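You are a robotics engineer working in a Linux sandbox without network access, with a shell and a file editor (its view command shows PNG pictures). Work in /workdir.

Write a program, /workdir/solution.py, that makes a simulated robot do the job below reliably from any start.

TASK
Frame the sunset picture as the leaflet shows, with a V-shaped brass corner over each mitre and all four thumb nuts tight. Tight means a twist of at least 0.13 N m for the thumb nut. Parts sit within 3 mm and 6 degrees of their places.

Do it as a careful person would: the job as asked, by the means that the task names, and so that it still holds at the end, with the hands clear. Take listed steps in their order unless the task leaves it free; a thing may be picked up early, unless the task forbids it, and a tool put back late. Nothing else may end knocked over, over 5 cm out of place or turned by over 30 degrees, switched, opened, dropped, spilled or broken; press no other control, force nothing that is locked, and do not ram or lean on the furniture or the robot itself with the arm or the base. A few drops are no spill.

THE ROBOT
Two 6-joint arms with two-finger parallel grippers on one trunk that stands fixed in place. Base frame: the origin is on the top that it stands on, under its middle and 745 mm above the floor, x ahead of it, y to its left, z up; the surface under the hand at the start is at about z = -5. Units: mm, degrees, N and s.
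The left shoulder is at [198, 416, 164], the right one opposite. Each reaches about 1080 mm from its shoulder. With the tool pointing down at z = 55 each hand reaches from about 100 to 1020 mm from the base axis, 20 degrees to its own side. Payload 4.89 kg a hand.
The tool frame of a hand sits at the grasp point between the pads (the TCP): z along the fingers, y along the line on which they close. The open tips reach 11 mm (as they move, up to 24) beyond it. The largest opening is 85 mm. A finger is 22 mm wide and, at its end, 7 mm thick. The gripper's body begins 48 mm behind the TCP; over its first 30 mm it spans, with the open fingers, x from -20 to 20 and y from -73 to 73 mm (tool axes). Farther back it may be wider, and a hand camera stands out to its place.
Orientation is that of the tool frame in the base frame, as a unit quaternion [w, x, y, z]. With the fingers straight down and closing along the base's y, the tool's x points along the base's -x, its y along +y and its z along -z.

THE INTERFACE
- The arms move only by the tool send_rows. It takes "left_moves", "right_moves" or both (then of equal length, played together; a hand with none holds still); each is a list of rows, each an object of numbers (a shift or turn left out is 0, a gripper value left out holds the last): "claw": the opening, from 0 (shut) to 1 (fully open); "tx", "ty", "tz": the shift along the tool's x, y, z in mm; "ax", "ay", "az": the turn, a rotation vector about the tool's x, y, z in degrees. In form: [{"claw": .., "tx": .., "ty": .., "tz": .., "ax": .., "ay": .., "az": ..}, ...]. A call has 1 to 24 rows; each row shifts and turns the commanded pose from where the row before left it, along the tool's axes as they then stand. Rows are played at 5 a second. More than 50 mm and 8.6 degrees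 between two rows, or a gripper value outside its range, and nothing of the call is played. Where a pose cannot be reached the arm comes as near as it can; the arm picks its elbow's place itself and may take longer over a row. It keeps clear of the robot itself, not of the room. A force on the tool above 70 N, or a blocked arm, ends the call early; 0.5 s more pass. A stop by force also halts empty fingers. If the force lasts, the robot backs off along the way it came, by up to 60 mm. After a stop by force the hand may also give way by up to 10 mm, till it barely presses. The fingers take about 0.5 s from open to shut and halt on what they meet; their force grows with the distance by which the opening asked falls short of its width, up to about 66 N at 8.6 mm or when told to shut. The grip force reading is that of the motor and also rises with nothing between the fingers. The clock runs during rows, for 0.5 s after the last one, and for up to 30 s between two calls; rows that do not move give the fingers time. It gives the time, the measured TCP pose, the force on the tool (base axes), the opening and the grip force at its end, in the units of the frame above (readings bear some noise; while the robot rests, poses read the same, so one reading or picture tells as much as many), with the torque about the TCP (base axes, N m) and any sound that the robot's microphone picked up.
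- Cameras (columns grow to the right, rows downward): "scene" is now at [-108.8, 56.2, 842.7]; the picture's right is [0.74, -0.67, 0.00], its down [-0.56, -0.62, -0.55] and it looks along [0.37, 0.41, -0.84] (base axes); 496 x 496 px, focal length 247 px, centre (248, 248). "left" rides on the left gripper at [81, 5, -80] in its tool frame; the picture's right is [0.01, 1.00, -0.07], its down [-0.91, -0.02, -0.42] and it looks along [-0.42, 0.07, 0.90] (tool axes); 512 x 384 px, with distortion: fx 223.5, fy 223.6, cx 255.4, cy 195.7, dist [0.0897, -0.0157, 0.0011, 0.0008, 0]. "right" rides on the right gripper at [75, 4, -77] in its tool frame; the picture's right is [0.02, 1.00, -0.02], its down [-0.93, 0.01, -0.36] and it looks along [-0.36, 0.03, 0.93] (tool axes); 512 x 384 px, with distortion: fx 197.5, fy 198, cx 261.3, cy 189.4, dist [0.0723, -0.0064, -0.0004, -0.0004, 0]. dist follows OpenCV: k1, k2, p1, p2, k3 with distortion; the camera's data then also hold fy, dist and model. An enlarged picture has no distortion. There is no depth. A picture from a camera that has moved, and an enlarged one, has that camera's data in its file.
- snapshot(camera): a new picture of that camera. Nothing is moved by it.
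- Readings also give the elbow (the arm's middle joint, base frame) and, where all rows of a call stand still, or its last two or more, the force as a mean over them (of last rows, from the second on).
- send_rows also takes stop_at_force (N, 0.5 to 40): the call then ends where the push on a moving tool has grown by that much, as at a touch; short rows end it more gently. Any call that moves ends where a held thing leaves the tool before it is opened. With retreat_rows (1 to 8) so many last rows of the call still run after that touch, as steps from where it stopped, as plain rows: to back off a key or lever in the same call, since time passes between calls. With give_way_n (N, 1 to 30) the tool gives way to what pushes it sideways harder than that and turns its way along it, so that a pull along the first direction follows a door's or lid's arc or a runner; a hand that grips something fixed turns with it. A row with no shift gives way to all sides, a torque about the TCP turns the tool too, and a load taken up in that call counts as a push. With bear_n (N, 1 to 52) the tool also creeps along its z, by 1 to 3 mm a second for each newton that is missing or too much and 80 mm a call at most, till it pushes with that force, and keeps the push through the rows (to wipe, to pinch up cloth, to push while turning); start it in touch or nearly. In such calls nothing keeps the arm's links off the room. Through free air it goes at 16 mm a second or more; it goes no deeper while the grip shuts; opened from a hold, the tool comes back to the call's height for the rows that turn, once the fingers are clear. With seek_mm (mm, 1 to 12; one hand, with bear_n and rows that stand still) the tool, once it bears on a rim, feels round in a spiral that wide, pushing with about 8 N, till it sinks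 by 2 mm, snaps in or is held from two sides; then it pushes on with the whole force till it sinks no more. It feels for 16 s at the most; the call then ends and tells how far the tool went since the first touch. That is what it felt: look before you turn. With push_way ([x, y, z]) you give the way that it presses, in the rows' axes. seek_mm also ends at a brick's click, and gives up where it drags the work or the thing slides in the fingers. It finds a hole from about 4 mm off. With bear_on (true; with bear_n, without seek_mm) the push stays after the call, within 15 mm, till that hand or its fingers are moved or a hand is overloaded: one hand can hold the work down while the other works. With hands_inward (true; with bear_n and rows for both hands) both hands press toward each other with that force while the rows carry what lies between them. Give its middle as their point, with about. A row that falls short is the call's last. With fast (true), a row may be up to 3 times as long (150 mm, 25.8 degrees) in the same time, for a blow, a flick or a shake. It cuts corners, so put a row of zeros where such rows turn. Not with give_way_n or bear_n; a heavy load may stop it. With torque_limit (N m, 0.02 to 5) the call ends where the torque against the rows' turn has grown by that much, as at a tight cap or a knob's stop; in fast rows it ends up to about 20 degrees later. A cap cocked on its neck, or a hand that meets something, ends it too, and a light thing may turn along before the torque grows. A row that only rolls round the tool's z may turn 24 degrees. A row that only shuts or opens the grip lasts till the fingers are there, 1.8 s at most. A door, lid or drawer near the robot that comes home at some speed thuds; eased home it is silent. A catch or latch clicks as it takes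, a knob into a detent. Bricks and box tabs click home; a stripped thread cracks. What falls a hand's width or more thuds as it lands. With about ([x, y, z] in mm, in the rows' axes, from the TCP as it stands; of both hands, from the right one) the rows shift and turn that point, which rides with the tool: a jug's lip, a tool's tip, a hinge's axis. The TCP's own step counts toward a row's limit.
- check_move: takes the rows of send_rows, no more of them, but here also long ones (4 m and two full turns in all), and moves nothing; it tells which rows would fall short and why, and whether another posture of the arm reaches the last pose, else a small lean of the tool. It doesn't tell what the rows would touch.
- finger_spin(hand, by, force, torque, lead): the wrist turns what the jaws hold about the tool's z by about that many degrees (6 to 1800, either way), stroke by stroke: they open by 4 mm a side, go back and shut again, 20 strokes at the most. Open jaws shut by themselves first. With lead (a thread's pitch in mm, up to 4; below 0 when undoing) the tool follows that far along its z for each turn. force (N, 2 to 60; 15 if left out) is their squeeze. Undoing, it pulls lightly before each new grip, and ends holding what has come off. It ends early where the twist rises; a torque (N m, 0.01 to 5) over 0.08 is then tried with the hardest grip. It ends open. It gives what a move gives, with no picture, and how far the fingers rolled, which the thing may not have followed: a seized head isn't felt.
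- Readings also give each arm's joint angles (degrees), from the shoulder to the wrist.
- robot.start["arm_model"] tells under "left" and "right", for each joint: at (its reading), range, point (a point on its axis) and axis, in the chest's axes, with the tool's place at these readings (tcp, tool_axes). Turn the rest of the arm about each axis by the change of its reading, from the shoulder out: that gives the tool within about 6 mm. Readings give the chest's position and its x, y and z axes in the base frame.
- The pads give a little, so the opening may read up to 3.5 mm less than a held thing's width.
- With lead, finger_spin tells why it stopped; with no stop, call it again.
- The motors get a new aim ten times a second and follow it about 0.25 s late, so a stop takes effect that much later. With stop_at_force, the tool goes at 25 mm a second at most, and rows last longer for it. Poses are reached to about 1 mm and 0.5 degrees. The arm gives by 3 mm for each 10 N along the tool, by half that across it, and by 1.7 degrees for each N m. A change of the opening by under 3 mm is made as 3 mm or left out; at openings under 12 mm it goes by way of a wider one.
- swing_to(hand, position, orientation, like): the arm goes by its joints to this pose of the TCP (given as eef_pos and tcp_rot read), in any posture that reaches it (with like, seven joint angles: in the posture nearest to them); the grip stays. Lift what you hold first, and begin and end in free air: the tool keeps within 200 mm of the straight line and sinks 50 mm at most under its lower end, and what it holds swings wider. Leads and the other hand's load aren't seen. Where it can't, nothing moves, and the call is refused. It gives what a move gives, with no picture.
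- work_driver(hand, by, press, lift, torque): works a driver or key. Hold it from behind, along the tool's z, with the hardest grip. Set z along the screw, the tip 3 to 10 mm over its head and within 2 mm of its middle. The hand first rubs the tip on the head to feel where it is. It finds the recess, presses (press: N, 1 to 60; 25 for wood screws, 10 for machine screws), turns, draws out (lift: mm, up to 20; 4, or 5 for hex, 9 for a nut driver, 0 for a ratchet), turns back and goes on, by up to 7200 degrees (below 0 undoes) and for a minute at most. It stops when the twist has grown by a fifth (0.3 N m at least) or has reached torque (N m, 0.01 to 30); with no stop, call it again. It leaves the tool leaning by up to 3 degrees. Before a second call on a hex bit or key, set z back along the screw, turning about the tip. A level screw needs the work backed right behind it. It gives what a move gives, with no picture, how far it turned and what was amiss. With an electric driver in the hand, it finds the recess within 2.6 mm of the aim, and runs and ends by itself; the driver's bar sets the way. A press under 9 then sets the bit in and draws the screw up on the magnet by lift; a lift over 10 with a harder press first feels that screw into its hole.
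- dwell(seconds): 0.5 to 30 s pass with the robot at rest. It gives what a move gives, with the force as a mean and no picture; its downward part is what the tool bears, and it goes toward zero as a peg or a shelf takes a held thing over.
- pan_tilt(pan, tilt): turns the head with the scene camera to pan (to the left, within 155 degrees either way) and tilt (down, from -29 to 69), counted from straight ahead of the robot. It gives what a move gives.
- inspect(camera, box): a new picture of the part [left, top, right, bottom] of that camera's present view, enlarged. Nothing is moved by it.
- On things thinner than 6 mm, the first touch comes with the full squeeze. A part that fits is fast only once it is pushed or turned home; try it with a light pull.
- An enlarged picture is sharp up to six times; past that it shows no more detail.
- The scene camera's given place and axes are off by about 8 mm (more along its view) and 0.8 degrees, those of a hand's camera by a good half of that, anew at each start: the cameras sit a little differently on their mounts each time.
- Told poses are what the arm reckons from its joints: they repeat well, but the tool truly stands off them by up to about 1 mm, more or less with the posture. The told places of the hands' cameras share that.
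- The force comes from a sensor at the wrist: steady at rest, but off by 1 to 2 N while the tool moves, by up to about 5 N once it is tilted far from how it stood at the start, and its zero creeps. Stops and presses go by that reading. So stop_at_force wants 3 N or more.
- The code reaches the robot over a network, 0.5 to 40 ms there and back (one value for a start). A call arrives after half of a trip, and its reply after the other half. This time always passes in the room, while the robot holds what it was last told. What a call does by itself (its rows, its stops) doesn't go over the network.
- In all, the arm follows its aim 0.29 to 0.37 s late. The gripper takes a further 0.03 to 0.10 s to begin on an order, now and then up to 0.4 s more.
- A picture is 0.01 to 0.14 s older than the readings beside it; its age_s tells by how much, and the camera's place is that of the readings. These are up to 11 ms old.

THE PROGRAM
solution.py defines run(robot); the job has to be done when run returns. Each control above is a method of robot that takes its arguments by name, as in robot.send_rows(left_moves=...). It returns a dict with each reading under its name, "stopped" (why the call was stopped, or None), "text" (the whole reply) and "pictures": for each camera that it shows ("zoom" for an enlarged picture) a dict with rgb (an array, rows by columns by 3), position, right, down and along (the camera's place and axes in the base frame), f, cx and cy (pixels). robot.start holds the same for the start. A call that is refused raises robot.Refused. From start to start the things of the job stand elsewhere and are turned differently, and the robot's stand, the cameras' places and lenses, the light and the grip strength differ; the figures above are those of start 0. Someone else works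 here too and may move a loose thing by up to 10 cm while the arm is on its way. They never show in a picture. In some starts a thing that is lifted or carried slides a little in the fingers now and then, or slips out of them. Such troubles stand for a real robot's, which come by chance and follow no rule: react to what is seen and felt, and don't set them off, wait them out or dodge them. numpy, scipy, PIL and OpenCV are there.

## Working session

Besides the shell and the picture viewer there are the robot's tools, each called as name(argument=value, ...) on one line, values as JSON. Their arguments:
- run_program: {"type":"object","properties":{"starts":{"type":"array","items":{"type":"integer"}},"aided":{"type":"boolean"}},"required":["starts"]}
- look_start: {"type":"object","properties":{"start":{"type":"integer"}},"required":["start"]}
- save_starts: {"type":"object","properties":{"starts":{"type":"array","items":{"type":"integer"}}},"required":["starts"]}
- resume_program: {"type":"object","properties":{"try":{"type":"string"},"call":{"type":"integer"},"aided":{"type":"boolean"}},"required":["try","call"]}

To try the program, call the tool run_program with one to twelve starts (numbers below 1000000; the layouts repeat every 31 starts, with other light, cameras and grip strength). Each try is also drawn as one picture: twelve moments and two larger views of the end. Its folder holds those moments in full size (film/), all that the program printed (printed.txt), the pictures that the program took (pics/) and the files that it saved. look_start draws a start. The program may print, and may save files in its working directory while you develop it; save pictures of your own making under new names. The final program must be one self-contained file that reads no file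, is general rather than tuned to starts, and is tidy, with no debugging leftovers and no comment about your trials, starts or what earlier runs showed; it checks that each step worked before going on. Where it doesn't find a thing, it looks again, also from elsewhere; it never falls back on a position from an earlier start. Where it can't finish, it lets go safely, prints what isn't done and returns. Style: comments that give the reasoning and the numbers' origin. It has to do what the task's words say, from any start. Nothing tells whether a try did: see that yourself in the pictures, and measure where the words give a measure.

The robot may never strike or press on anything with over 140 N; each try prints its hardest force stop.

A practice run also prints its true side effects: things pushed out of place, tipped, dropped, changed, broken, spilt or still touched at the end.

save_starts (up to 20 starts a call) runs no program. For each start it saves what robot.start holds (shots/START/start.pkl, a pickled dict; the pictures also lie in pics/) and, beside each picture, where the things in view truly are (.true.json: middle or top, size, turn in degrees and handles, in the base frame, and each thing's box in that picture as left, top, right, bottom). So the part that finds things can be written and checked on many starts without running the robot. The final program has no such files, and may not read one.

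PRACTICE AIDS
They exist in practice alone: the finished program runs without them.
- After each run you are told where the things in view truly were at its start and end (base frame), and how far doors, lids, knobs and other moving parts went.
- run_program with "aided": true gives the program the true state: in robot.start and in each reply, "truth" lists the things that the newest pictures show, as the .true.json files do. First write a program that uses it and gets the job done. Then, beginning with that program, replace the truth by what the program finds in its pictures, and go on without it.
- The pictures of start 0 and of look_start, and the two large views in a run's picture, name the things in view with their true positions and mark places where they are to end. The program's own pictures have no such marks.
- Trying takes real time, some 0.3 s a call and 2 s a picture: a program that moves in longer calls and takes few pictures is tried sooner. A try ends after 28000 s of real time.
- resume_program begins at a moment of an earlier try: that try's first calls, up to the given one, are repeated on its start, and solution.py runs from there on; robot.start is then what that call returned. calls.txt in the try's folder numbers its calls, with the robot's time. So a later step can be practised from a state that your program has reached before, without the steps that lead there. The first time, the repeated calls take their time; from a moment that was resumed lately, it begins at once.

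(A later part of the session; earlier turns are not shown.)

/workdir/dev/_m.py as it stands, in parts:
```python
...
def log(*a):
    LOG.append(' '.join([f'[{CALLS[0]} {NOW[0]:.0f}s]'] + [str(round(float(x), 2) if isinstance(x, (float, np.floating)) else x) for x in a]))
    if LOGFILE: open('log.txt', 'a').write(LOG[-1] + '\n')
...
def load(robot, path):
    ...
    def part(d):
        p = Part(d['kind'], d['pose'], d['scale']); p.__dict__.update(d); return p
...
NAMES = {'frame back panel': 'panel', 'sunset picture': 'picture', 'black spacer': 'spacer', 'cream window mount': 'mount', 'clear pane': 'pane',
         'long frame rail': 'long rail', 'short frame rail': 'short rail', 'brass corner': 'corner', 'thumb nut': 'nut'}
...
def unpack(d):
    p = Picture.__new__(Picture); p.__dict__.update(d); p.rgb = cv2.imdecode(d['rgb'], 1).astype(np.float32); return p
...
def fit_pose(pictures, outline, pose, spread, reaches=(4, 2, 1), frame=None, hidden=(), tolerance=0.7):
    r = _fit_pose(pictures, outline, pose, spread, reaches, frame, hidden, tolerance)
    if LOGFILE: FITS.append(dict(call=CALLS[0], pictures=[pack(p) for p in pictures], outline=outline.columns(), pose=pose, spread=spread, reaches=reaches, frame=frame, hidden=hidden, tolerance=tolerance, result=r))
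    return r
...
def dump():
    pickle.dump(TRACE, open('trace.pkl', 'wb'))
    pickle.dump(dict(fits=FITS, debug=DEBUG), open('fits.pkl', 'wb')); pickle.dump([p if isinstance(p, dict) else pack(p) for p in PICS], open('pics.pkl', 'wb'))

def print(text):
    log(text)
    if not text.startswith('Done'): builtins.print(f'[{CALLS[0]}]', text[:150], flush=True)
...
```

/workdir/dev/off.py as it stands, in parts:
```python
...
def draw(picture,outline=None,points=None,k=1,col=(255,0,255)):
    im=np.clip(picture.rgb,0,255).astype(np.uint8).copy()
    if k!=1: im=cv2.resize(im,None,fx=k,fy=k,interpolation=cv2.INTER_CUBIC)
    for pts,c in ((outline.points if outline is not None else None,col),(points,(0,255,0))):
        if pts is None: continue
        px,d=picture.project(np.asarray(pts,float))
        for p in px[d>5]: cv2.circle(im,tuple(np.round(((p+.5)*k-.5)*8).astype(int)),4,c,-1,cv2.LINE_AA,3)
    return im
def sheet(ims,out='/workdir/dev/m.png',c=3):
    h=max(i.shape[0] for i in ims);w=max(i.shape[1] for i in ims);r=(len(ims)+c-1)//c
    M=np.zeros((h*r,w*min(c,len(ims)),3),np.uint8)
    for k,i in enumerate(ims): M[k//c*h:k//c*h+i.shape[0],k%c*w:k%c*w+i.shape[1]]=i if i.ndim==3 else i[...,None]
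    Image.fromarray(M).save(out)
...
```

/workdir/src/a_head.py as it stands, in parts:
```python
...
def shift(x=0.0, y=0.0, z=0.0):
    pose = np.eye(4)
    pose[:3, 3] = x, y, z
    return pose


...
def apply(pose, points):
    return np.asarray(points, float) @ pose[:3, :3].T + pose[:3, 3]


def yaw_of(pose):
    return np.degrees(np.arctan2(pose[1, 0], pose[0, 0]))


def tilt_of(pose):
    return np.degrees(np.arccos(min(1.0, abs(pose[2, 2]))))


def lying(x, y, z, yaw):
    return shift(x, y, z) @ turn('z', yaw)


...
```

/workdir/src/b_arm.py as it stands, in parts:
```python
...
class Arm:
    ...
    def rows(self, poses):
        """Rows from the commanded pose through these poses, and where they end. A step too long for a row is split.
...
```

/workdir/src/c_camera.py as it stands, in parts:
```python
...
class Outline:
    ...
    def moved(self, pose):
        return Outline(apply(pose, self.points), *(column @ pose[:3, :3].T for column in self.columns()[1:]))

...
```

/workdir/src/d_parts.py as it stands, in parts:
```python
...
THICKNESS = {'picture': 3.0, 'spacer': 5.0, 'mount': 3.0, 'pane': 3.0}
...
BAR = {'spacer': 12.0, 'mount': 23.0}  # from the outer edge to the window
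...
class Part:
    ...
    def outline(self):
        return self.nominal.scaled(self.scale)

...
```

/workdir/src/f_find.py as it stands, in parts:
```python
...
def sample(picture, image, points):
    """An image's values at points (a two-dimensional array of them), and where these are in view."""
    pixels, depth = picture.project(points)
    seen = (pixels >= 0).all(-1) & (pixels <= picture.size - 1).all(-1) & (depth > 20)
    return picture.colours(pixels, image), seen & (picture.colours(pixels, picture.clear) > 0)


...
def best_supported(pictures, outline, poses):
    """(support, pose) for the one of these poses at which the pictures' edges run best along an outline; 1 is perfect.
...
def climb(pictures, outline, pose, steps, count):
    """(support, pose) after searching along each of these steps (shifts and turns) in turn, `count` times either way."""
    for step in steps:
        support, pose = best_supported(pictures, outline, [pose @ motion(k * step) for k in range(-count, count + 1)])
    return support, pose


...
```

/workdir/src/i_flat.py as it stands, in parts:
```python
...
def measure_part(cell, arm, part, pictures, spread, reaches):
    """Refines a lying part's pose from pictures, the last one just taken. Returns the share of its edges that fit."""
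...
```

View /workdir/dev/m.png

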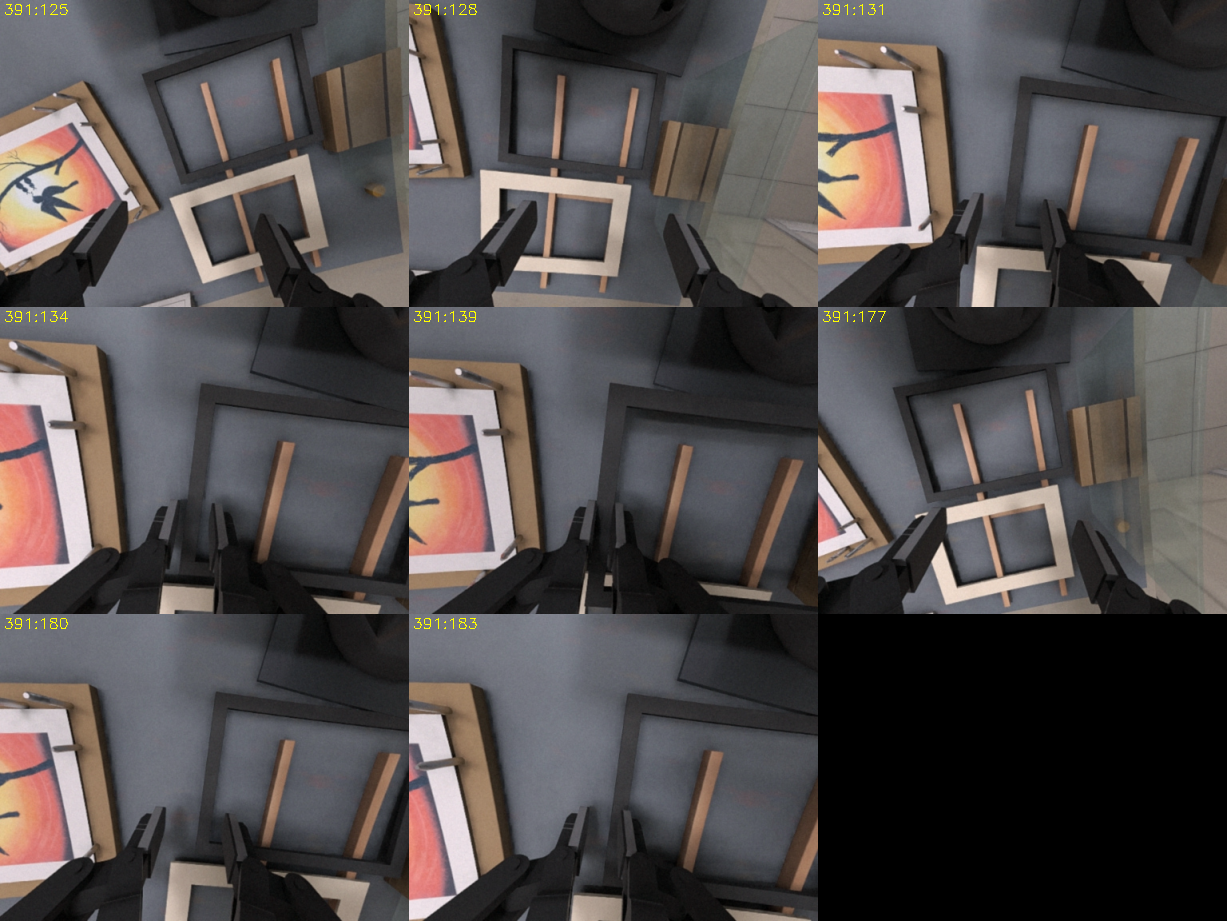

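```bash
cd /workdir; sed -n '/^class Outline/,$p' src/c_camera.py; cat dev/off.py | cut -c1-220
```

```text
class Outline:
    """Points on a part's edges, each with the edge's direction, the way out of the face, and the wall below it."""

    def __init__(self, points=(), along=(), outward=(), wall=None):
        self.points, self.along, self.outward = (np.reshape(a, (-1, 3)).astype(float) for a in (points, along, outward))
        self.wall = np.zeros_like(self.points) + (0 if wall is None else wall)

    def columns(self):
        return self.points, self.along, self.outward, self.wall

    def __add__(self, other):
        return Outline(*(np.r_[a, b] for a, b in zip(self.columns(), other.columns())))

    def __getitem__(self, which):
        return Outline(*(column[which] for column in self.columns()))

    def moved(self, pose):
        return Outline(apply(pose, self.points), *(column @ pose[:3, :3].T for column in self.columns()[1:]))

    def solid(self):
        """With the walls' lower edges too: where a wall shows, that edge is the one against the background."""
        walled = self[self.wall.any(1)]
        return self + Outline(walled.points + walled.wall, walled.along, walled.outward, -walled.wall)

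    def scaled(self, scale, swell=0.0):
        return Outline(self.points * scale + swell * self.outward, self.along, self.outward, self.wall * scale)


def polygon(corners, z=0.0, wall=0.0, spacing=3.0):
    """The outline of a face that lies to the left of the way round these corners; they are left out themselves."""
    outline = Outline()
    for a, b in zip(corners, [*corners[1:], corners[0]]):
        a, b = np.r_[a, z], np.r_[b, z]
        length, along = np.linalg.norm(b - a), unit(b - a)
        steps = np.linspace(2, length - 2, max(6, int(length / spacing)))[:, None]
        outline += Outline(a + steps * along, [along] * len(steps), [[along[1], -along[0], 0]] * len(steps), [0, 0, -wall])
    return outline


def rectangle(a, b):
    return [(-a, -b), (a, -b), (a, b), (-a, b)]


def circle(x, y, z, radius, hole=False, count=16, wall=0.0):
    angles = np.arange(count) * 2 * np.pi / count
    radial = np.c_[np.cos(angles), np.sin(angles), np.zeros(count)]
    return Outline([x, y, z] + radius * radial, np.cross([0, 0, 1], radial), -radial if hole else radial, [0, 0, -wall])


def find_edges(picture, outline, reach, mask):
    """Looks across the outline, `reach` mm to either side, for the first clear change from the face's own colour.

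    Returns which points are in view, which of them found an edge, the edges' pixel places and their normals."""
    pixels, depth = picture.project(outline.points)
    along = unit(picture.project(outline.points + 0.3 * outline.along)[0] - pixels)
    normal = along[:, ::-1] * [1, -1]
    normal *= np.sign(np.sum(normal * (picture.project(outline.points + 0.3 * outline.outward)[0] - pixels), 1))[:, None]
    span = np.clip(reach * picture.focal[0] / np.maximum(depth, 20), 2, 40)
    # Where the wall below an edge shows, its two borders blur into one or are taken for each other: leave those out.
    wall = np.sum(normal * (picture.project(outline.points + outline.wall)[0] - pixels), 1)
    seen = (depth > 20) & (wall < 0.7)
    for side in (-1, 0, 1):
        at = np.clip(np.round(pixels + side * (np.minimum(span, 6) + 1)[:, None] * normal), 0, picture.size - 1).astype(int)
        seen &= mask[at[:, 1], at[:, 0]] > 0
    found = np.zeros(len(pixels), bool)
    if not seen.any():
        return seen, found, pixels, normal
    widest = np.ceil(span[seen].max()) + 3
    steps = np.arange(-widest, widest + 0.1, 0.5)
    limit = span[seen, None]
    across = pixels[seen, None] + np.clip(steps, -limit - 3, limit + 3)[..., None] * normal[seen, None]
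    profile = sum(picture.colours(across + k * along[seen, None]) for k in (-1.5, -0.5, 0.5, 1.5)) / 4
    profile = gaussian_filter1d(profile, 1.5, axis=1)
    slope = 2 * np.linalg.norm(np.gradient(profile, axis=1), axis=2)
    # A peak of the slope counts for less the more the colour has already changed 3 pixels before it.
    strayed = np.maximum.accumulate(np.linalg.norm(profile - profile[:, :1], axis=2), axis=1)
    strayed = np.pad(strayed, ((0, 0), (6, 0)))[:, :-6]
    score = slope * np.exp(-strayed / 25) * (slope == maximum_filter(slope, (1, 3))) * (np.abs(steps) <= limit)
    best, each = np.clip(score.argmax(1), 1, len(steps) - 2), np.arange(len(score))
    before, peak, after = (slope[each, best + k] for k in (-1, 0, 1))
    fraction = np.clip(0.5 * (before - after) / np.minimum(before - 2 * peak + after, -1e-6), -1, 1)
    found[seen] = score[each, best] > 2.5  # grey levels a pixel; the grain stays below that
    pixels[seen] += (steps[best] + 0.5 * fraction)[:, None] * normal[seen]
    return seen, found, pixels, normal


def fit_edges(pictures, outline_at, start, spread, reaches, camera_at=None, hidden=(), tolerance=0.7):
    """Finds the numbers for which outline_at(numbers) lies on the pictures' edges.

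    `spread` says how far each number is expected to be from `start`. The search narrows through `reaches` (mm).
    Returns the numbers, and the share of the points in view that lie on an edge."""
    start, spread = np.array(start, float), np.array(spread, float)
    numbers, masks = start.copy(), [picture.open_view(hidden) for picture in pictures]

    def misses(numbers):
        points, result = outline_at(numbers).points, []
        for picture, (_, found, pixels, normal) in zip(pictures, edges):
            at, depth = picture.project(points[found], camera_at and camera_at(picture, numbers))
            result.append(np.sum((at - pixels[found]) * normal[found], 1) * depth / picture.focal[0])
        return np.concatenate(result)

    for reach in reaches:
        if camera_at:
            for picture in pictures:
                picture.pose = camera_at(picture, numbers)
        edges = [find_edges(picture, outline_at(numbers), reach, mask) for picture, mask in zip(pictures, masks)]
        # Neighbouring points err together, so a picture counts as 25 measurements however many points it has.
        weight = min(1, 25 * len(pictures) / (1 + sum(found.sum() for _, found, *_ in edges)))

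        def residuals(numbers):
            miss = misses(numbers) * 5 / reach
            return np.r_[np.sign(miss) * np.sqrt(weight * np.log1p(miss * miss)), (numbers - start) / spread]

        numbers = least_squares(residuals, numbers, x_scale=spread, max_nfev=12).x
    in_view = sum(int(seen.sum()) for seen, *_ in edges)
    return numbers, np.sum(np.abs(misses(numbers)) < tolerance) / max(in_view, 20)


def fit_pose(pictures, outline, pose, spread, reaches=(4, 2, 1), frame=None, hidden=(), tolerance=0.7):
    """Refines a part's pose by shifts and turns in `frame` (its own, if none is given), each within about `spread`.

    Blur makes bright parts look a little larger and dark ones smaller; a seventh number takes that up."""
    frame = pose if frame is None else frame
    within = inverse(frame) @ pose

    def outline_at(numbers):
        return outline.scaled(1, numbers[6]).moved(frame @ motion(numbers[:6]) @ within)

    numbers, share = fit_edges(pictures, outline_at, np.zeros(7), [*spread, 0.05], reaches, None, hidden, tolerance)
    return frame @ motion(numbers[:6]) @ within, share

# offline helpers: from dev.off import *
import sys,os,pickle,glob,json
exec(''.join(open(f).read() for f in sorted(glob.glob('/workdir/src/[a-y]_*.py'))))
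exec(open('/workdir/dev/devlib.py').read())
from PIL import Image,ImageDraw
def draw(picture,outline=None,points=None,k=1,col=(255,0,255)):
    im=np.clip(picture.rgb,0,255).astype(np.uint8).copy()
    if k!=1: im=cv2.resize(im,None,fx=k,fy=k,interpolation=cv2.INTER_CUBIC)
    for pts,c in ((outline.points if outline is not None else None,col),(points,(0,255,0))):
        if pts is None: continue
        px,d=picture.project(np.asarray(pts,float))
        for p in px[d>5]: cv2.circle(im,tuple(np.round(((p+.5)*k-.5)*8).astype(int)),4,c,-1,cv2.LINE_AA,3)
    return im
def sheet(ims,out='/workdir/dev/m.png',c=3):
    h=max(i.shape[0] for i in ims);w=max(i.shape[1] for i in ims);r=(len(ims)+c-1)//c
    M=np.zeros((h*r,w*min(c,len(ims)),3),np.uint8)
    for k,i in enumerate(ims): M[k//c*h:k//c*h+i.shape[0],k%c*w:k%c*w+i.shape[1]]=i if i.ndim==3 else i[...,None]
    Image.fromarray(M).save(out)
def rectify(picture,frame,xr,yr,step=0.5):
    xs,ys=np.meshgrid(np.arange(*xr,step),np.arange(*yr,step)[::-1])
    px,d=picture.project(apply(frame,np.stack([xs,ys,0*xs],-1)))
    im=picture.colours(px); im[(px<0).any(-1)|(px>picture.size-1).any(-1)]=0
    return np.clip(im,0,255).astype(np.uint8)
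```

```bash
cd /workdir; grep -n "^def \|^class \|^[A-Z_]* = " src/f_find.py src/g_survey.py src/e_cell.py | cut -c1-150; sed -n '/^TONES/,/^def tones_of/p' src/f_find.py | cut -c1-170; sed -n '/^def candidates/,/^def [a-bd-z]/p' src/f_find.py
```

```text
src/f_find.py:5:def best_first(items):
src/f_find.py:9:def sample(picture, image, points):
src/f_find.py:16:def ground_grid(frame, xs, ys):
src/f_find.py:21:class Map:
src/f_find.py:63:def best_supported(pictures, outline, poses):
src/f_find.py:83:def climb(pictures, outline, pose, steps, count):
src/f_find.py:92:def leaflet_places(cell, pictures):
src/f_find.py:125:def fit_leaflet(pictures, pose):
src/f_find.py:141:TONES = {'board': (((-1.2, 0.5), (0.15, 0.9), (-0.14, 0.14)), (0, 14, 0)),
src/f_find.py:149:GLARE = ((0.4, 2.0), (0.0, 2.5), (0.0, 0.8))  # brass turns white where it mirrors a lamp
src/f_find.py:150:MAT = ((-0.5, 0.3), (-0.15, 0.1), (-0.05, 0.05))
src/f_find.py:151:KIT = (-230.0, 60.0, 380.0, 680.0)  # the area that is searched, from the leaflet's foot: its middle and half sizes
src/f_find.py:154:LOOKS = {'panel': ('board', 14, np.arange(0, 180, 3.0), PANEL[2]), 'rack': ('pine', 10, np.arange(0, 180, 4.0), 0),
src/f_find.py:161:def tones_of(cell, picture):
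src/f_find.py:171:def likeness(tones, ranges):
src/f_find.py:177:def brassiness(tones):
src/f_find.py:181:def show_tint(cell, picture):
src/f_find.py:191:def search_area(cell, height, near):
src/f_find.py:200:def look_alikes(cell, kind):
src/f_find.py:209:def candidates(cell, pictures, kind, near=None):
src/f_find.py:254:def trust(cell, kind, pose):
src/f_find.py:260:def detect(cell, pictures, kind, near=None):
src/f_find.py:282:def picture_candidates(cell, pictures, near=None):
src/g_survey.py:5:def find_leaflet(cell):
src/g_survey.py:23:def survey(cell):
src/g_survey.py:38:def get_ready(cell):
src/g_survey.py:63:def call_in_right(cell):
src/g_survey.py:73:def take_stock(cell, pictures):
src/g_survey.py:88:def note_picture(cell, pose):
src/g_survey.py:97:def frame_outline(cell):
src/g_survey.py:113:def calibrate(cell, arm):
src/g_survey.py:146:def measure_panel(cell, pictures, guess, reaches, least=0.62):
src/g_survey.py:157:def find_panel_again(cell, arm):
src/e_cell.py:5:POLE = [((0, 0, z), 55) for z in (0, 40)] + [((-0.17 * z, 0, z), 40) for z in range(80, 880, 40)]  # the head's stand
src/e_cell.py:6:PARKED = (330.0, 430.0)  # a waiting hand's distance from its base, and its height
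src/e_cell.py:7:CARRY = 68.0  # over the table; clears the finished frame, which is 53 mm high
src/e_cell.py:8:RACK_ZONE = ((-340, 400, 0), (-90, 620, 175))  # from the leaflet's foot: kept clear of until the upright sheets are found
src/e_cell.py:9:WAYS = [*itertools.product((CARRY, 130, 200, 300), ((0, 2000), (340, 2000)), (True, False)),
src/e_cell.py:13:class Cell:
src/e_cell.py:315:def directions_of(yaws, leans):
TONES = {'board': (((-1.2, 0.5), (0.15, 0.9), (-0.14, 0.14)), (0, 14, 0)),
         'pine': (((-1.2, 0.6), (0.15, 1.5), (-0.14, 0.4)), (0, 14, 0)),
         'walnut': (((-1.3, 0.25), (0.1, 0.7), (-0.14, 0.02)), (0, 20, -20)),
         'brass': (((-1.2, 1.5), (0.5, 2.5), (0.09, 0.8)), (0, 0, 80)),
         'black': (((-1.6, -0.12), (-0.1, 0.2), (-0.08, 0.08)), (-16, 0, 0)),
         'cream': (((0.1, 1.0), (0.1, 0.4), (-0.05, 0.1)), (14, 0, 0)),
         'paper': (((0.15, 2.0), (-0.05, 0.45), (-0.08, 0.1)), (14, 0, 0)),
         'glass': (((0.25, 2.0), (-0.1, 0.1), (-0.1, 0.1)), (10, 0, 0))}  # in a picture of the tint alone
GLARE = ((0.4, 2.0), (0.0, 2.5), (0.0, 0.8))  # brass turns white where it mirrors a lamp
MAT = ((-0.5, 0.3), (-0.15, 0.1), (-0.05, 0.05))
KIT = (-230.0, 60.0, 380.0, 680.0)  # the area that is searched, from the leaflet's foot: its middle and half sizes
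# For each kind: its material, half the width of its face, the turns to try, and the height of its origin. Those that are
# easier to tell come first.
LOOKS = {'panel': ('board', 14, np.arange(0, 180, 3.0), PANEL[2]), 'rack': ('pine', 10, np.arange(0, 180, 4.0), 0),
         'mount': ('cream', 12, np.arange(0, 180, 3.0), 11), 'spacer': ('black', 6, np.arange(0, 180, 3.0), 11),
         'long rail': ('walnut', 13, np.arange(0, 360, 4.0), 0), 'short rail': ('walnut', 13, np.arange(0, 360, 4.0), 0),
         'corner': ('brass', 8, np.arange(0, 360, 8.0), 12), 'nut': ('brass', 7, np.arange(0, 180, 20.0), 0),
         'picture': ('paper', 8, np.arange(0, 180, 3.0), 0), 'pane': ('glass', 8, np.arange(0, 180, 3.0), 0)}


def tones_of(cell, picture):
def candidates(cell, pictures, kind, near=None):
    """(mark, pose) of the places whose shape, colour and edges fit this kind of part; the mark goes up to 1. A part that
    is astray may lie on the mat, on a rest or the panel, on the sheets, or on the pins or a rail."""
    material, width, yaws, under = LOOKS[kind]
    ranges, weights = TONES[material]
    tones = [tones_of(cell, picture) for picture in pictures]
    marked = [np.float32(tone @ weights) for tone in tones]
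    alike = [likeness(tone, ranges) for tone in tones]
    if material == 'brass':
        marked = [mark + 12 * np.maximum(tone[..., 0] - GLARE[0][0], 0) for mark, tone in zip(marked, tones)]
        alike = [brassiness(tone) for tone in tones]
    looks, rough = [(shape_of(kind)[0], under, np.eye(4))], []
    if kind in cell.astray:
        looks = list(itertools.product([shape_of(kind)[0], *fallen_outlines(kind)], (0, 12, 27, 38), [np.eye(4)]))
        if kind in THICKNESS and near is not None:  # a sheet may slope from the studs down to the mat
            looks += [(shape_of(kind)[0], 22, turn('z', way) @ turn('x', 12) @ turn('z', -way)) for way in range(0, 360, 45)]
        alike = [like * np.float32(0.15 + 0.85 * picture.open_view(look_alikes(cell, kind), 1))
                 for like, picture in zip(alike, pictures)]
    for outline, under, slope in looks:
        outline = outline.scaled(cell.scale)
        outline, edges = outline[outline.wall[:, 2] <= 0], outline[outline.wall[:, 2] < 0]
        top = edges.points[0, 2]
        frame, half = search_area(cell, under * cell.scale + top, near)
        shapes, colours = Map(pictures, marked, frame @ slope, half, 2, around=8), Map(pictures, alike, frame @ slope, half, 2)
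        inner = np.concatenate([edges.points - depth * edges.outward for depth in (3, 6)])
        outer = np.concatenate([edges.points + out * edges.outward for out in (3, 6)])
        face = edges.points - width * edges.outward
        places = []
        for score, pose in shapes.slide(inner, outer, yaws, 0.4)[:300]:
            score *= colours.at(apply(pose, face)).mean() * (cell.leaflet_distance(pose[:3, 3]) > 0) / 2
            if under > 20 and cell.panel.distance(apply(pose, face), axes=2).min() > 0:  # little else is so high
                score *= 0.6
            if kind in RAIL_HALF:  # where the wood goes on beyond an end, it is a piece of something longer
                beyond = np.array([(RAIL_HALF[kind] * cell.scale + x, 6, 0) for x in range(-6, 30, 4)])
                score *= 1 - 0.7 * max(colours.at(apply(pose, beyond * [end, 1, 1])).min() for end in (-1, 1))
            places.append((score, pose @ shift(z=-top), outline[::2]))
        rough += best_first(places)[:40]
    steps = np.diag([2, 1, 1, 1.5, 1.5, 0.7])[[4, 3, 5, 1, 0, 2, 4, 3, 1, 0] if kind in THICKNESS else [1, 5, 0, 1, 5, 0]]  # these may tip
    found = []
    for score, pose, outline in rough:
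        support, pose = climb(pictures, outline, pose, steps, 4)
        found.append((score * support * trust(cell, kind, pose), pose))
    return best_first(found)


def trust(cell, kind, pose):
```

```bash
cd /workdir; cat dev/devlib.py | cut -c1-250; sed -n '/^def best_supported/,/^def leaflet_places/p' src/f_find.py; sed -n '/^def tones_of/,/^def brassiness/p' src/f_find.py
```

```text
import pickle, os, time, traceback, builtins
np.set_printoptions(suppress=True, precision=2, linewidth=200)
TRACE = []; CALLS = [0]; TRUTH = {}; DEBUG = []; START = [None]; NOW = [0]; LOG = []; T0 = time.time()
def log(*a):
    LOG.append(' '.join([f'[{CALLS[0]} {NOW[0]:.0f}s]'] + [str(round(float(x), 2) if isinstance(x, (float, np.floating)) else x) for x in a]))
    if LOGFILE: open('log.txt', 'a').write(LOG[-1] + '\n')
LOGFILE = False
_call = Cell.call
def call(self, name, **kw):
    CALLS[0] += 1
    r = _call(self, name, **kw); NOW[0] = r.get('time', NOW[0])
    if r.get('truth'): TRUTH['now'] = r['truth']
    TRACE.append(dict(call=CALLS[0], name=name, args=kw, **{k: v for k, v in r.items() if k != 'pictures'}))
    for line in r.get('text', '').split('\n'):
        if any(w in line.lower() for w in ('sound', 'heard', 'left the', 'slid', 'short', 'thud', 'crack', 'click')): log('   TEXT', line[:200])
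    return r
Cell.call = call
def P(pose): return np.r_[pose[:3, 3], yaw_of(pose), tilt_of(pose)].round(1)
def save(cell, name):
    part = lambda p: {k: v for k, v in p.__dict__.items() if not k.startswith('nominal')}
    state = dict(cell={k: v for k, v in cell.__dict__.items() if k not in ('parts', 'left', 'right', 'panel', 'robot', 'working', 'readings')}, parts=[part(p) for p in cell.parts], panel=part(cell.panel) if cell.panel else None,
                 readings={k: v for k, v in cell.readings.items() if k not in ('pictures', 'truth')}, working=cell.working.name,
                 arms={a.name: {k: v for k, v in a.__dict__.items() if k not in ('cell', 'chain')} for a in (cell.left, cell.right)}, calls=CALLS[0], start=START[0])
    pickle.dump(state, open(f'state_{name}.pkl', 'wb'))
def load(robot, path):
    state = pickle.load(open(path, 'rb'))
    class Fake: start = state['start']
    cell = Cell(Fake); cell.robot = robot; START[0] = state['start']
    cell.__dict__.update(state['cell']); cell.readings.update(state['readings']); cell.readings.update(robot and robot.start or {}); cell.working = getattr(cell, state['working'])
    def part(d):
        p = Part(d['kind'], d['pose'], d['scale']); p.__dict__.update(d); return p
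    cell.parts = [part(d) for d in state['parts']]; cell.panel = part(state['panel']) if state['panel'] else None
    for a in (cell.left, cell.right): a.__dict__.update(state['arms'][a.name])
    CALLS[0] = state['calls']
    return cell
NAMES = {'frame back panel': 'panel', 'sunset picture': 'picture', 'black spacer': 'spacer', 'cream window mount': 'mount', 'clear pane': 'pane',
         'long frame rail': 'long rail', 'short frame rail': 'short rail', 'brass corner': 'corner', 'thumb nut': 'nut'}
def truth_pose(t, s):
    k = NAMES[t['name']]; T = lying(*t['centre'], t['yaw'])
    if k == 'panel': return T @ shift(z=(13 - 24.25) * s)
    if k in ('picture', 'pane') and t['tilt'] > 45: return T @ turn('x', 90) @ shift(z=-1.5 * s)
    if k in THICKNESS: return T @ shift(z=-THICKNESS[k] / 2 * s)
    if k in RAIL_HALF: return T @ turn('z', 180) @ shift(0, -3 * s, -11 * s)
    if k == 'corner': return T @ turn('z', 180) @ shift(17.5 * s, 17.5 * s, -2 * s)
    return T @ shift(z=-6.75 * s)
def from_truth(cell, things):
    s = [t for t in things if t['name'] == 'frame back panel'][0]['size'][0] / 238
    cell.scale = s
    for t in things:
        if t['name'] in NAMES:
            p = Part(NAMES[t['name']], truth_pose(t, s), s)
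            if p.kind == 'panel': cell.panel = p
            else: cell.parts.append(p)
        if t['name'] == 'framing leaflet': cell.leaflet = lying(*t['centre'][:2], t['foot_top_z'][0], t['yaw'] + 90) @ shift(-t['size'][1] / 2)
FITS = []; PICS = []
def pack(p): return dict({k: v for k, v in p.__dict__.items() if k not in ('clear', 'grain')}, rgb=cv2.imencode('.jpg', p.rgb.astype(np.uint8), [cv2.IMWRITE_JPEG_QUALITY, 97, cv2.IMWRITE_JPEG_SAMPLING_FACTOR, cv2.IMWRITE_JPEG_SAMPLING_FACTOR_444])[1]
def unpack(d):
    p = Picture.__new__(Picture); p.__dict__.update(d); p.rgb = cv2.imdecode(d['rgb'], 1).astype(np.float32); return p
_fit_pose = fit_pose
def fit_pose(pictures, outline, pose, spread, reaches=(4, 2, 1), frame=None, hidden=(), tolerance=0.7):
    r = _fit_pose(pictures, outline, pose, spread, reaches, frame, hidden, tolerance)
    if LOGFILE: FITS.append(dict(call=CALLS[0], pictures=[pack(p) for p in pictures], outline=outline.columns(), pose=pose, spread=spread, reaches=reaches, frame=frame, hidden=hidden, tolerance=tolerance, result=r))
    return r
_init = Picture.__init__
def init(self, *a, **k):
    _init(self, *a, **k); self.call = CALLS[0]; self.truth = TRUTH.get('now')
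    if LOGFILE:
        PICS.append(self)
        if len(PICS) > 12: PICS[-13] = pack(PICS[-13])
Picture.__init__ = init
def dump():
    pickle.dump(TRACE, open('trace.pkl', 'wb'))
    pickle.dump(dict(fits=FITS, debug=DEBUG), open('fits.pkl', 'wb')); pickle.dump([p if isinstance(p, dict) else pack(p) for p in PICS], open('pics.pkl', 'wb'))
def best_supported(pictures, outline, poses):
    """(support, pose) for the one of these poses at which the pictures' edges run best along an outline; 1 is perfect.

    The edges are grouped by the way they face, and the weakest group counts extra: a rail's short ends then tell as much
    as its long sides do, and the end of a bar does not pass for a nut."""
    points = np.array([apply(pose, outline.points) for pose in poses])
    ahead = np.array([apply(pose, outline.points + outline.along) for pose in poses])
    total = weights = np.zeros(points.shape[:2])
    for picture in pictures:
        grain, seen = sample(picture, picture.grain, points)
        step = picture.project(ahead)[0] - picture.project(points)[0]
        (x, y), weight = np.moveaxis(unit(step), -1, 0), seen * np.sum(step * step, -1)
        total, weights = total + weight * (grain[..., 0] * (y * y - x * x) - 2 * grain[..., 1] * x * y), weights + weight
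    support = total / (weights + 0.005)
    facing = [outline.outward @ way > 0.7 for way in np.r_[np.eye(3), -np.eye(3)]]
    groups = [support[:, group].mean(1) for group in facing if group.any()]
    marks = (2 * np.mean(groups, 0) + np.min(groups, 0)) / 3
    return max(marks.max(), 0), poses[marks.argmax()]


def climb(pictures, outline, pose, steps, count):
    """(support, pose) after searching along each of these steps (shifts and turns) in turn, `count` times either way."""
    for step in steps:
        support, pose = best_supported(pictures, outline, [pose @ motion(k * step) for k in range(-count, count + 1)])
    return support, pose


# The leaflet tells where the wall is and which way the kit is laid out.

def leaflet_places(cell, pictures):
def tones_of(cell, picture):
    """Each pixel's tone less the mat's. The mat is the bluest of what lies before the leaflet and is not dark."""
    light = np.log(picture.rgb + 6)
    tones = np.dstack([light.mean(2), light[..., 0] - light[..., 2], light[..., 1] - (light[..., 0] + light[..., 2]) / 2])
    values, seen = sample(picture, tones, ground_grid(cell.leaflet, np.arange(-420, -20, 6.0), np.arange(-450, 600, 6.0)))
    values = values[seen] if seen.sum() > 100 else tones.reshape(-1, 3)
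    values = values[values[:, 0] >= np.percentile(values[:, 0], 70) - 0.6]
    return tones - np.median(values[values[:, 1] <= np.percentile(values[:, 1], 30)], axis=0)


def likeness(tones, ranges):
    """From 1 where a pixel's tone is within the ranges to 0 where it is well outside of them."""
    low, high = np.transpose(ranges)
    return np.float32(np.clip(1 - np.max(np.maximum(low - tones, tones - high) / [0.2, 0.1, 0.04], axis=2), 0, 1))


def brassiness(tones):
```

```bash
cd /workdir; cat > dev/t66.py <<'EOF'
# dataset: two-view spacer / mount measurements with truth
exec(open('/workdir/dev/off.py').read())
out=[]
for d in sorted(glob.glob('runs/04[13569]_start*')+glob.glob('runs/050_start*')):
    try: F=pickle.load(open(d+'/fits.pkl','rb'))['fits']; st=pickle.load(open(d+'/state_4.pkl','rb'))
    except Exception as e: continue
    calls={}
    for l in open(d+'/log.txt'):
        for k in BAR:
            if 'measure '+k in l: calls[int(l[1:].split()[0])]=k
    for c,k in calls.items():
        fs=[f for f in F if f['call']==c and len(f['pictures'])==2]
        if not fs: continue
        f=fs[0]; tr=[t for p in f['pictures'] for t in p['truth'] or [] if NAMES.get(t['name'])==k]
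        if not tr: continue
        out.append(dict(run=d[5:],call=c,kind=k,pictures=[dict(p,truth=None) for p in f['pictures']],pose=f['pose'],truth=tr[-1],scale=st['cell']['scale'],table=st['cell']['table'],leaflet=st['cell']['leaflet']))
pickle.dump(out,open('dev/cards.pkl','wb')); print(len(out), out[0]['truth'])
EOF
python dev/t66.py; cat > dev/t67.py <<'EOF'
exec(open('/workdir/dev/off.py').read())
D=pickle.load(open('dev/cards.pkl','rb'))
class C: pass
def err(d,pose):
    t=d['truth']; c=apply(pose,[0,0,THICKNESS[d['kind']]/2*d['scale']])
    return np.r_[c-t['centre'],(yaw_of(pose)-t['yaw']+90)%180-90,tilt_of(pose)]
if __name__=='__main__':
  ims=[];n=0
  for i,d in enumerate(D):
    if d['kind']!='spacer': continue
    cell=C(); cell.__dict__.update(scale=d['scale'],table=d['table'],leaflet=d['leaflet'],astray=set())
    ps=[unpack(p) for p in d['pictures']]; part=Part(d['kind'],d['pose'],d['scale'])
    sh=measure_part(cell,None,part,ps,4,(6,4,2.5,1.5)); e=err(d,part.pose); n+=1
    if np.abs(e[:3]).max()>2.5 or abs(e[4]-d['truth']['tilt'])>2 or sh<0.8:
        print(i,d['run'],d['call'],'true tilt',d['truth']['tilt'],'start',err(d,d['pose']).round(0),'fit',e.round(1),round(sh,2))
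        ims.append(draw(ps[1],part.outline.moved(part.pose)))
  print(n); sheet(ims[:6])
EOF
python dev/t67.py
```

```text
151 {'name': 'black spacer', 'centre': [193.0, 929.0, 4.0], 'size': [210.0, 158.0, 5.0], 'yaw': -80.0, 'tilt': 5, 'foot_top_z': [-5.0, 13.0]}
5 041_start312 130 true tilt 0 start [-0. -1. -1.  0.  1.] fit [-0.3 -0.8  0.7  0.5  1.1] 0.74
7 041_start314 126 true tilt 5 start [-1. -2. -1.  1.  5.] fit [-0.4 -0.1  0.2  0.6  5.1] 0.75
9 041_start315 135 true tilt 0 start [197.  25.  -0. -86.   2.] fit [198.4  14.7  -6.6 -86.9   3.1] 0.53
18 041_start318 124 true tilt 0 start [ 2.  1. -1. -1.  6.] fit [ 0.3 -0.   0.3 -0.4  0.1] 0.77
24 043_start321 93 true tilt 5 start [ 3. -1.  3. -1.  3.] fit [-0.3  1.2  0.9  0.8  4.9] 0.76
30 043_start323 220 true tilt 0 start [-2. 10.  0. -1.  7.] fit [-0.  -0.4 -0.8  0.1  0.5] 0.75
31 043_start323 230 true tilt 0 start [-2.  9.  1. -1.  7.] fit [ 0.  -0.6 -1.   0.1  0.1] 0.79
33 043_start323 250 true tilt 0 start [-1. 10.  2.  0.  2.] fit [ 0.4  0.1 -0.5  0.2  0.2] 0.7
49 043_start327 128 true tilt 5 start [ 2. -0. -3. -1.  3.] fit [ 0.8  0.2 -0.6 -0.8  5.2] 0.75
51 043_start328 128 true tilt 0 start [-1. -4. -2. -1.  5.] fit [-0.1  0.1 -1.  -0.6  0.3] 0.78
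53 043_start329 125 true tilt 5 start [ 8.  1.  5. -3.  3.] fit [ 0.1 -0.5 -0.1  0.6  4.8] 0.74
54 043_start329 163 true tilt 5 start [13.  1.  5.  2.  7.] fit [-0.1 -0.5 -0.3  0.7  4.8] 0.69
55 043_start329 201 true tilt 5 start [ 3. -3. -7. -2.  2.] fit [14.  -0.3 -2.3  0.1  4.7] 0.74
56 043_start329 271 true tilt 5 start [23. 45. -4. 88.  3.] fit [34.9 43.2 -4.4 88.9  4.9] 0.55
57 043_start329 297 true tilt 5 start [153.  14. -10.  -2.   7.] fit [138.7  21.4  -4.5  -0.9   3.6] 0.44
58 043_start329 328 true tilt 5 start [ 19. -52.  15.   4.  11.] fit [ 15.6 -38.6  20.    2.7   9.2] 0.37
59 043_start329 356 true tilt 5 start [-25. -25.   4.  90.  10.] fit [-12.3 -24.9   7.9  89.9   4.7] 0.49
60 043_start329 388 true tilt 5 start [-3. 56. -7. -2.  5.] fit [ 5.6 66.8 -3.9  0.1  2.5] 0.47
63 045_start331 173 true tilt 5 start [0. 1. 1. 0. 3.] fit [ 0.7  0.1  0.2 -0.3  4.9] 0.76
79 046_start351 125 true tilt 0 start [ 0.  2. -0.  1.  2.] fit [ 0.   1.1 -0.   0.5  0.6] 0.8
90 046_start365 126 true tilt 4 start [ 4.  2.  2. -1.  8.] fit [-0.4 -0.1 -0.1 -0.4  4.1] 0.73
96 046_start368 130 true tilt 0 start [-1. -1. -0.  1.  2.] fit [-0.4  0.1 -0.2  0.4  0.1] 0.78
110 049_start373 140 true tilt 5 start [ 1.  1.  2. -1.  2.] fit [-0.4  1.1  0.9 -0.5  4.5] 0.7
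111 049_start373 153 true tilt 5 start [ 0.  0.  1. -1.  5.] fit [ 0.3  1.3  0.4 -1.3  5.4] 0.57
113 049_start374 139 true tilt 0 start [-0.  0. -1.  0.  2.] fit [ 0.1 -0.1  0.5  0.5  1.1] 0.78
125 049_start391 136 true tilt 5 start [ 5.  1.  7. -2.  4.] fit [14.2  2.5 -1.1  0.9  1.6] 0.67
126 049_start391 179 true tilt 5 start [ 6. -2.  3. -2. 10.] fit [14.8 -7.3 -8.9  0.5  2.2] 0.52
127 049_start391 220 true tilt 5 start [ 2.  0. -5. -1.  3.] fit [-0.2  0.3  0.1  0.3  4.3] 0.75
138 050_start391 128 true tilt 5 start [ 6. -1.  3. -3. 10.] fit [13.6  1.9  0.6  0.7  4.2] 0.63
139 050_start391 177 true tilt 5 start [10.  4.  2. -1. 12.] fit [ 15.1 -10.9  -3.5   0.8   3.4] 0.7
140 050_start391 204 true tilt 5 start [ 3.  0. -5. -1.  3.] fit [14.5  2.5 -0.8  0.3  1.4] 0.76
141 050_start391 250 true tilt 5 start [ 1.  0. -3.  1.  0.] fit [-0.5  0.4 -0.1  0.8  4.2] 0.62
142 050_start400 147 true tilt 0 start [-1.  1. -0.  1.  2.] fit [ 0.  -0.3 -0.3  1.1  0.4] 0.75
146 050_start402 126 true tilt 0 start [-0. -1. -1. -1.  2.] fit [-0.6  0.  -0.7 -0.6  0.3] 0.7
148 050_start403 112 true tilt 5 start [5. 2. 5. 3. 5.] fit [ 0.3 -0.   0.5  0.5  4.4] 0.72
77
```

```bash
cd /workdir; cat > dev/t68.py <<'EOF'
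__name__='x'
exec(open('/workdir/dev/t67.py').read())
R=[]
for i,d in enumerate(D):
    if d['kind']!='spacer' or np.abs(err(d,d['pose'])[:2]).max()>18: continue
    ps=[unpack(p) for p in d['pictures']]; part=Part(d['kind'],d['pose'],d['scale']); o=part.outline; rows=[]
    face=np.concatenate([o.points-k*o.outward for k in (3,6)])
    flat=lying(*part.pose[:2,3],d['table']+9,yaw_of(part.pose))
    for b,base in enumerate((part.pose,flat)):
      for aside in itertools.product((0,-10,10),repeat=2):
        pose,share=fit_pose(ps,o,base@shift(*aside),[4]*6,(6,4,2.5,1.5)); e=err(d,pose)
        sp=[]
        for p in ps:
            v,seen=sample(p,cv2.blur(np.log(p.rgb.mean(2)+6),(2,2)),apply(pose,face)); v=v[seen]
            sp+=list(np.abs(v-np.median(v)))
        low=apply(pose,o.points)[:,2].min()-5*d['scale']-d['table']
        rows.append((np.abs(e[:3]).max(),abs(e[4]-d['truth']['tilt']),share,np.mean(sp),best_supported(ps,o,[pose])[0],low,b,np.mean(np.array(sp)>0.2)))
    R.append((i,np.array(rows)))
pickle.dump(R,open('dev/r68.pkl','wb'))
EOF
time python dev/t68.py; cat > dev/t69.py <<'EOF'
import pickle,numpy as np
np.set_printoptions(suppress=True,precision=2,linewidth=200)
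R=pickle.load(open('dev/r68.pkl','rb'))
for name,f in dict(share=lambda r:r[:,2],u1=lambda r:r[:,2]-r[:,3],u2=lambda r:r[:,2]-2*r[:,3],u4=lambda r:r[:,2]-4*r[:,3],sup=lambda r:r[:,2]+r[:,4],n=lambda r:r[:,2]-r[:,7]).items():
  for b in ((0,),(1,),(0,1)):
    bad=[]
    for i,r in R:
        r=r[np.isin(r[:,6],b)]; x=r[np.argmax(f(r))]
        if x[0]>2.5 or x[1]>2: bad.append(i)
    print(name,b,bad)
for i,r in R:
    if i in (55,125,126,138,139,140):
        g=r[(r[:,0]<2.5)&(r[:,1]<2)]; w=r[r[:,0]>2.5]
        print(i,len(g),g[np.argmax(g[:,2])] if len(g) else None,w[np.argmax(w[:,2]-2*w[:,3])])
EOF
python dev/t69.py
```

```text
Traceback (most recent call last):
  File "/workdir/dev/t68.py", line 14, in <module>
    v,seen=sample(p,cv2.blur(np.log(p.rgb.mean(2)+6),(2,2)),apply(pose,face)); v=v[seen]
                                                                                 ~^^^^^^
IndexError: boolean index did not match indexed array along axis 1; size of axis is 1 but size of corresponding boolean axis is 864

real	0m0.799s
user	0m0.872s
sys	0m0.092s
Traceback (most recent call last):
  File "/workdir/dev/t69.py", line 3, in <module>
    R=pickle.load(open('dev/r68.pkl','rb'))
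                  ~~~~^^^^^^^^^^^^^^^^^^^^
FileNotFoundError: [Errno 2] No such file or directory: 'dev/r68.pkl'
```

```bash
cd /workdir; sed -n 5,20p src/f_find.py; sed -i 's/apply(pose,face)); v/apply(pose,face)[None]); v/' dev/t68.py; time python dev/t68.py;  python dev/t69.py
```

```text
def best_first(items):
    return sorted(items, key=lambda item: -item[0])


def sample(picture, image, points):
    """An image's values at points (a two-dimensional array of them), and where these are in view."""
    pixels, depth = picture.project(points)
    seen = (pixels >= 0).all(-1) & (pixels <= picture.size - 1).all(-1) & (depth > 20)
    return picture.colours(pixels, image), seen & (picture.colours(pixels, picture.clear) > 0)


def ground_grid(frame, xs, ys):
    """Points of a grid in a frame's x-y plane: rows go along y, columns along x."""
    return apply(frame, np.stack([*np.meshgrid(xs, ys), np.zeros((len(ys), len(xs)))], -1))


share (0,) [55, 125, 126, 138, 139, 140]
share (1,) [125, 126, 138, 139, 140]
share (0, 1) [55, 125, 126, 138, 139, 140]
u1 (0,) [54, 125, 126, 138, 139]
u1 (1,) [54, 125, 126, 138, 139]
u1 (0, 1) [54, 125, 126, 138, 139]
u2 (0,) [54, 125, 126, 138, 139]
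u2 (1,) [54, 125, 126, 138, 139]
u2 (0, 1) [54, 125, 126, 138, 139]
u4 (0,) [54, 125, 126, 138, 139]
u4 (1,) [54, 125, 126, 138, 139]
u4 (0, 1) [54, 125, 126, 138, 139]
sup (0,) [125, 126]
sup (1,) [126]
sup (0, 1) [126]
n (0,) [54, 125, 126, 139]
n (1,) [54, 126, 139]
n (0, 1) [54, 126, 139]
55 2 [ 1.4   0.33  0.72  0.12  0.6  -1.27  1.    0.17] [14.04  0.33  0.74  0.19  0.49 -3.51  0.    0.35]
125 2 [ 0.43  0.49  0.64  0.17  0.61 -0.11  1.    0.21] [14.23  3.37  0.67  0.16  0.51  1.71  0.    0.28]
126 0 None [ 10.4    0.91   0.6    0.19   0.45 -10.37   1.     0.28]
138 2 [ 0.43  0.58  0.62  0.17  0.61 -0.49  1.    0.22] [13.55  0.77  0.63  0.16  0.53  0.57  0.    0.28]
139 3 [ 0.31  0.21  0.61  0.22  0.57 -0.54  0.    0.34] [11.78  2.77  0.65  0.15  0.52 -7.83  0.    0.23]
140 2 [ 0.59  0.8   0.7   0.16  0.61 -0.12  0.    0.29] [14.54  3.57  0.76  0.22  0.5   2.88  1.    0.39]
real	3m49.426s
user	3m47.347s
sys	0m0.543s
```

```bash
cd /workdir; cat > dev/t68.py <<'EOF'
__name__='x'
exec(open('/workdir/dev/t67.py').read())
R=[]
steps = np.diag([2, 1, 1, 1.5, 1.5, 0.7])[[4, 3, 5, 1, 0, 2, 4, 3, 1, 0]]
for i,d in enumerate(D):
    if d['kind']!='spacer' or np.abs(err(d,d['pose'])[:2]).max()>18: continue
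    ps=[unpack(p) for p in d['pictures']]; part=Part(d['kind'],d['pose'],d['scale']); o=part.outline; rows=[]
    flat=lying(*part.pose[:3,3],yaw_of(part.pose))
    for b,base in enumerate((part.pose,flat,flat)):
      for aside in itertools.product((0,-10,10),repeat=2):
        pose=base@shift(*aside)
        if b<2: sup0,pose=climb(ps,o[::2],pose,steps,4)
        pose,share=fit_pose(ps,o,pose,[4]*6,(6,4,2.5,1.5) if b==2 else (4,2.5,1.5)); e=err(d,pose)
        rows.append((np.abs(e[:3]).max(),abs(e[4]-d['truth']['tilt']),share,sup0,best_supported(ps,o,[pose])[0],0,b,0))
    R.append((i,np.array(rows)))
pickle.dump(R,open('dev/r68.pkl','wb'))
EOF
time python dev/t68.py; cat > dev/t69.py <<'EOF'
import pickle,numpy as np
np.set_printoptions(suppress=True,precision=2,linewidth=200)
R=pickle.load(open('dev/r68.pkl','rb'))
for name,f in dict(sup=lambda r:r[:,2]+r[:,4],sup2=lambda r:r[:,2]+2*r[:,4],only=lambda r:r[:,4]).items():
  for b in ((0,),(1,),(2,),(0,2)):
    bad=[];m=[]
    for i,r in R:
        r=r[np.isin(r[:,6],b)]; x=r[np.argmax(f(r))]
        if x[0]>2.5 or x[1]>2: bad.append(i)
        elif (r[:,0]>5).any(): m.append(f(r).max()-f(r[r[:,0]>5]).max())
    print(name,b,bad,np.sort(m)[:6])
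EOF
python dev/t69.py
```

```text
sup (0,) [126, 139] [0.03 0.04 0.05 0.06 0.08 0.13]
sup (1,) [139] [0.03 0.03 0.05 0.08 0.08 0.17]
sup (2,) [126] [0.03 0.04 0.06 0.07 0.08 0.14]
sup (0, 2) [126, 139] [0.03 0.05 0.06 0.07 0.08 0.13]
sup2 (0,) [126] [0.04 0.04 0.11 0.15 0.15 0.18]
sup2 (1,) [] [0.04 0.05 0.1  0.16 0.17 0.18]
sup2 (2,) [126] [0.05 0.15 0.15 0.15 0.18 0.23]
sup2 (0, 2) [126] [0.05 0.05 0.14 0.15 0.15 0.18]
only (0,) [126] [0.02 0.06 0.07 0.07 0.09 0.11]
only (1,) [] [0.01 0.06 0.07 0.08 0.09 0.09]
only (2,) [126] [0.01 0.08 0.08 0.09 0.09 0.11]
only (0, 2) [126] [0.02 0.06 0.07 0.08 0.09 0.11]
real	4m55.432s
user	4m54.863s
sys	0m0.355s
```

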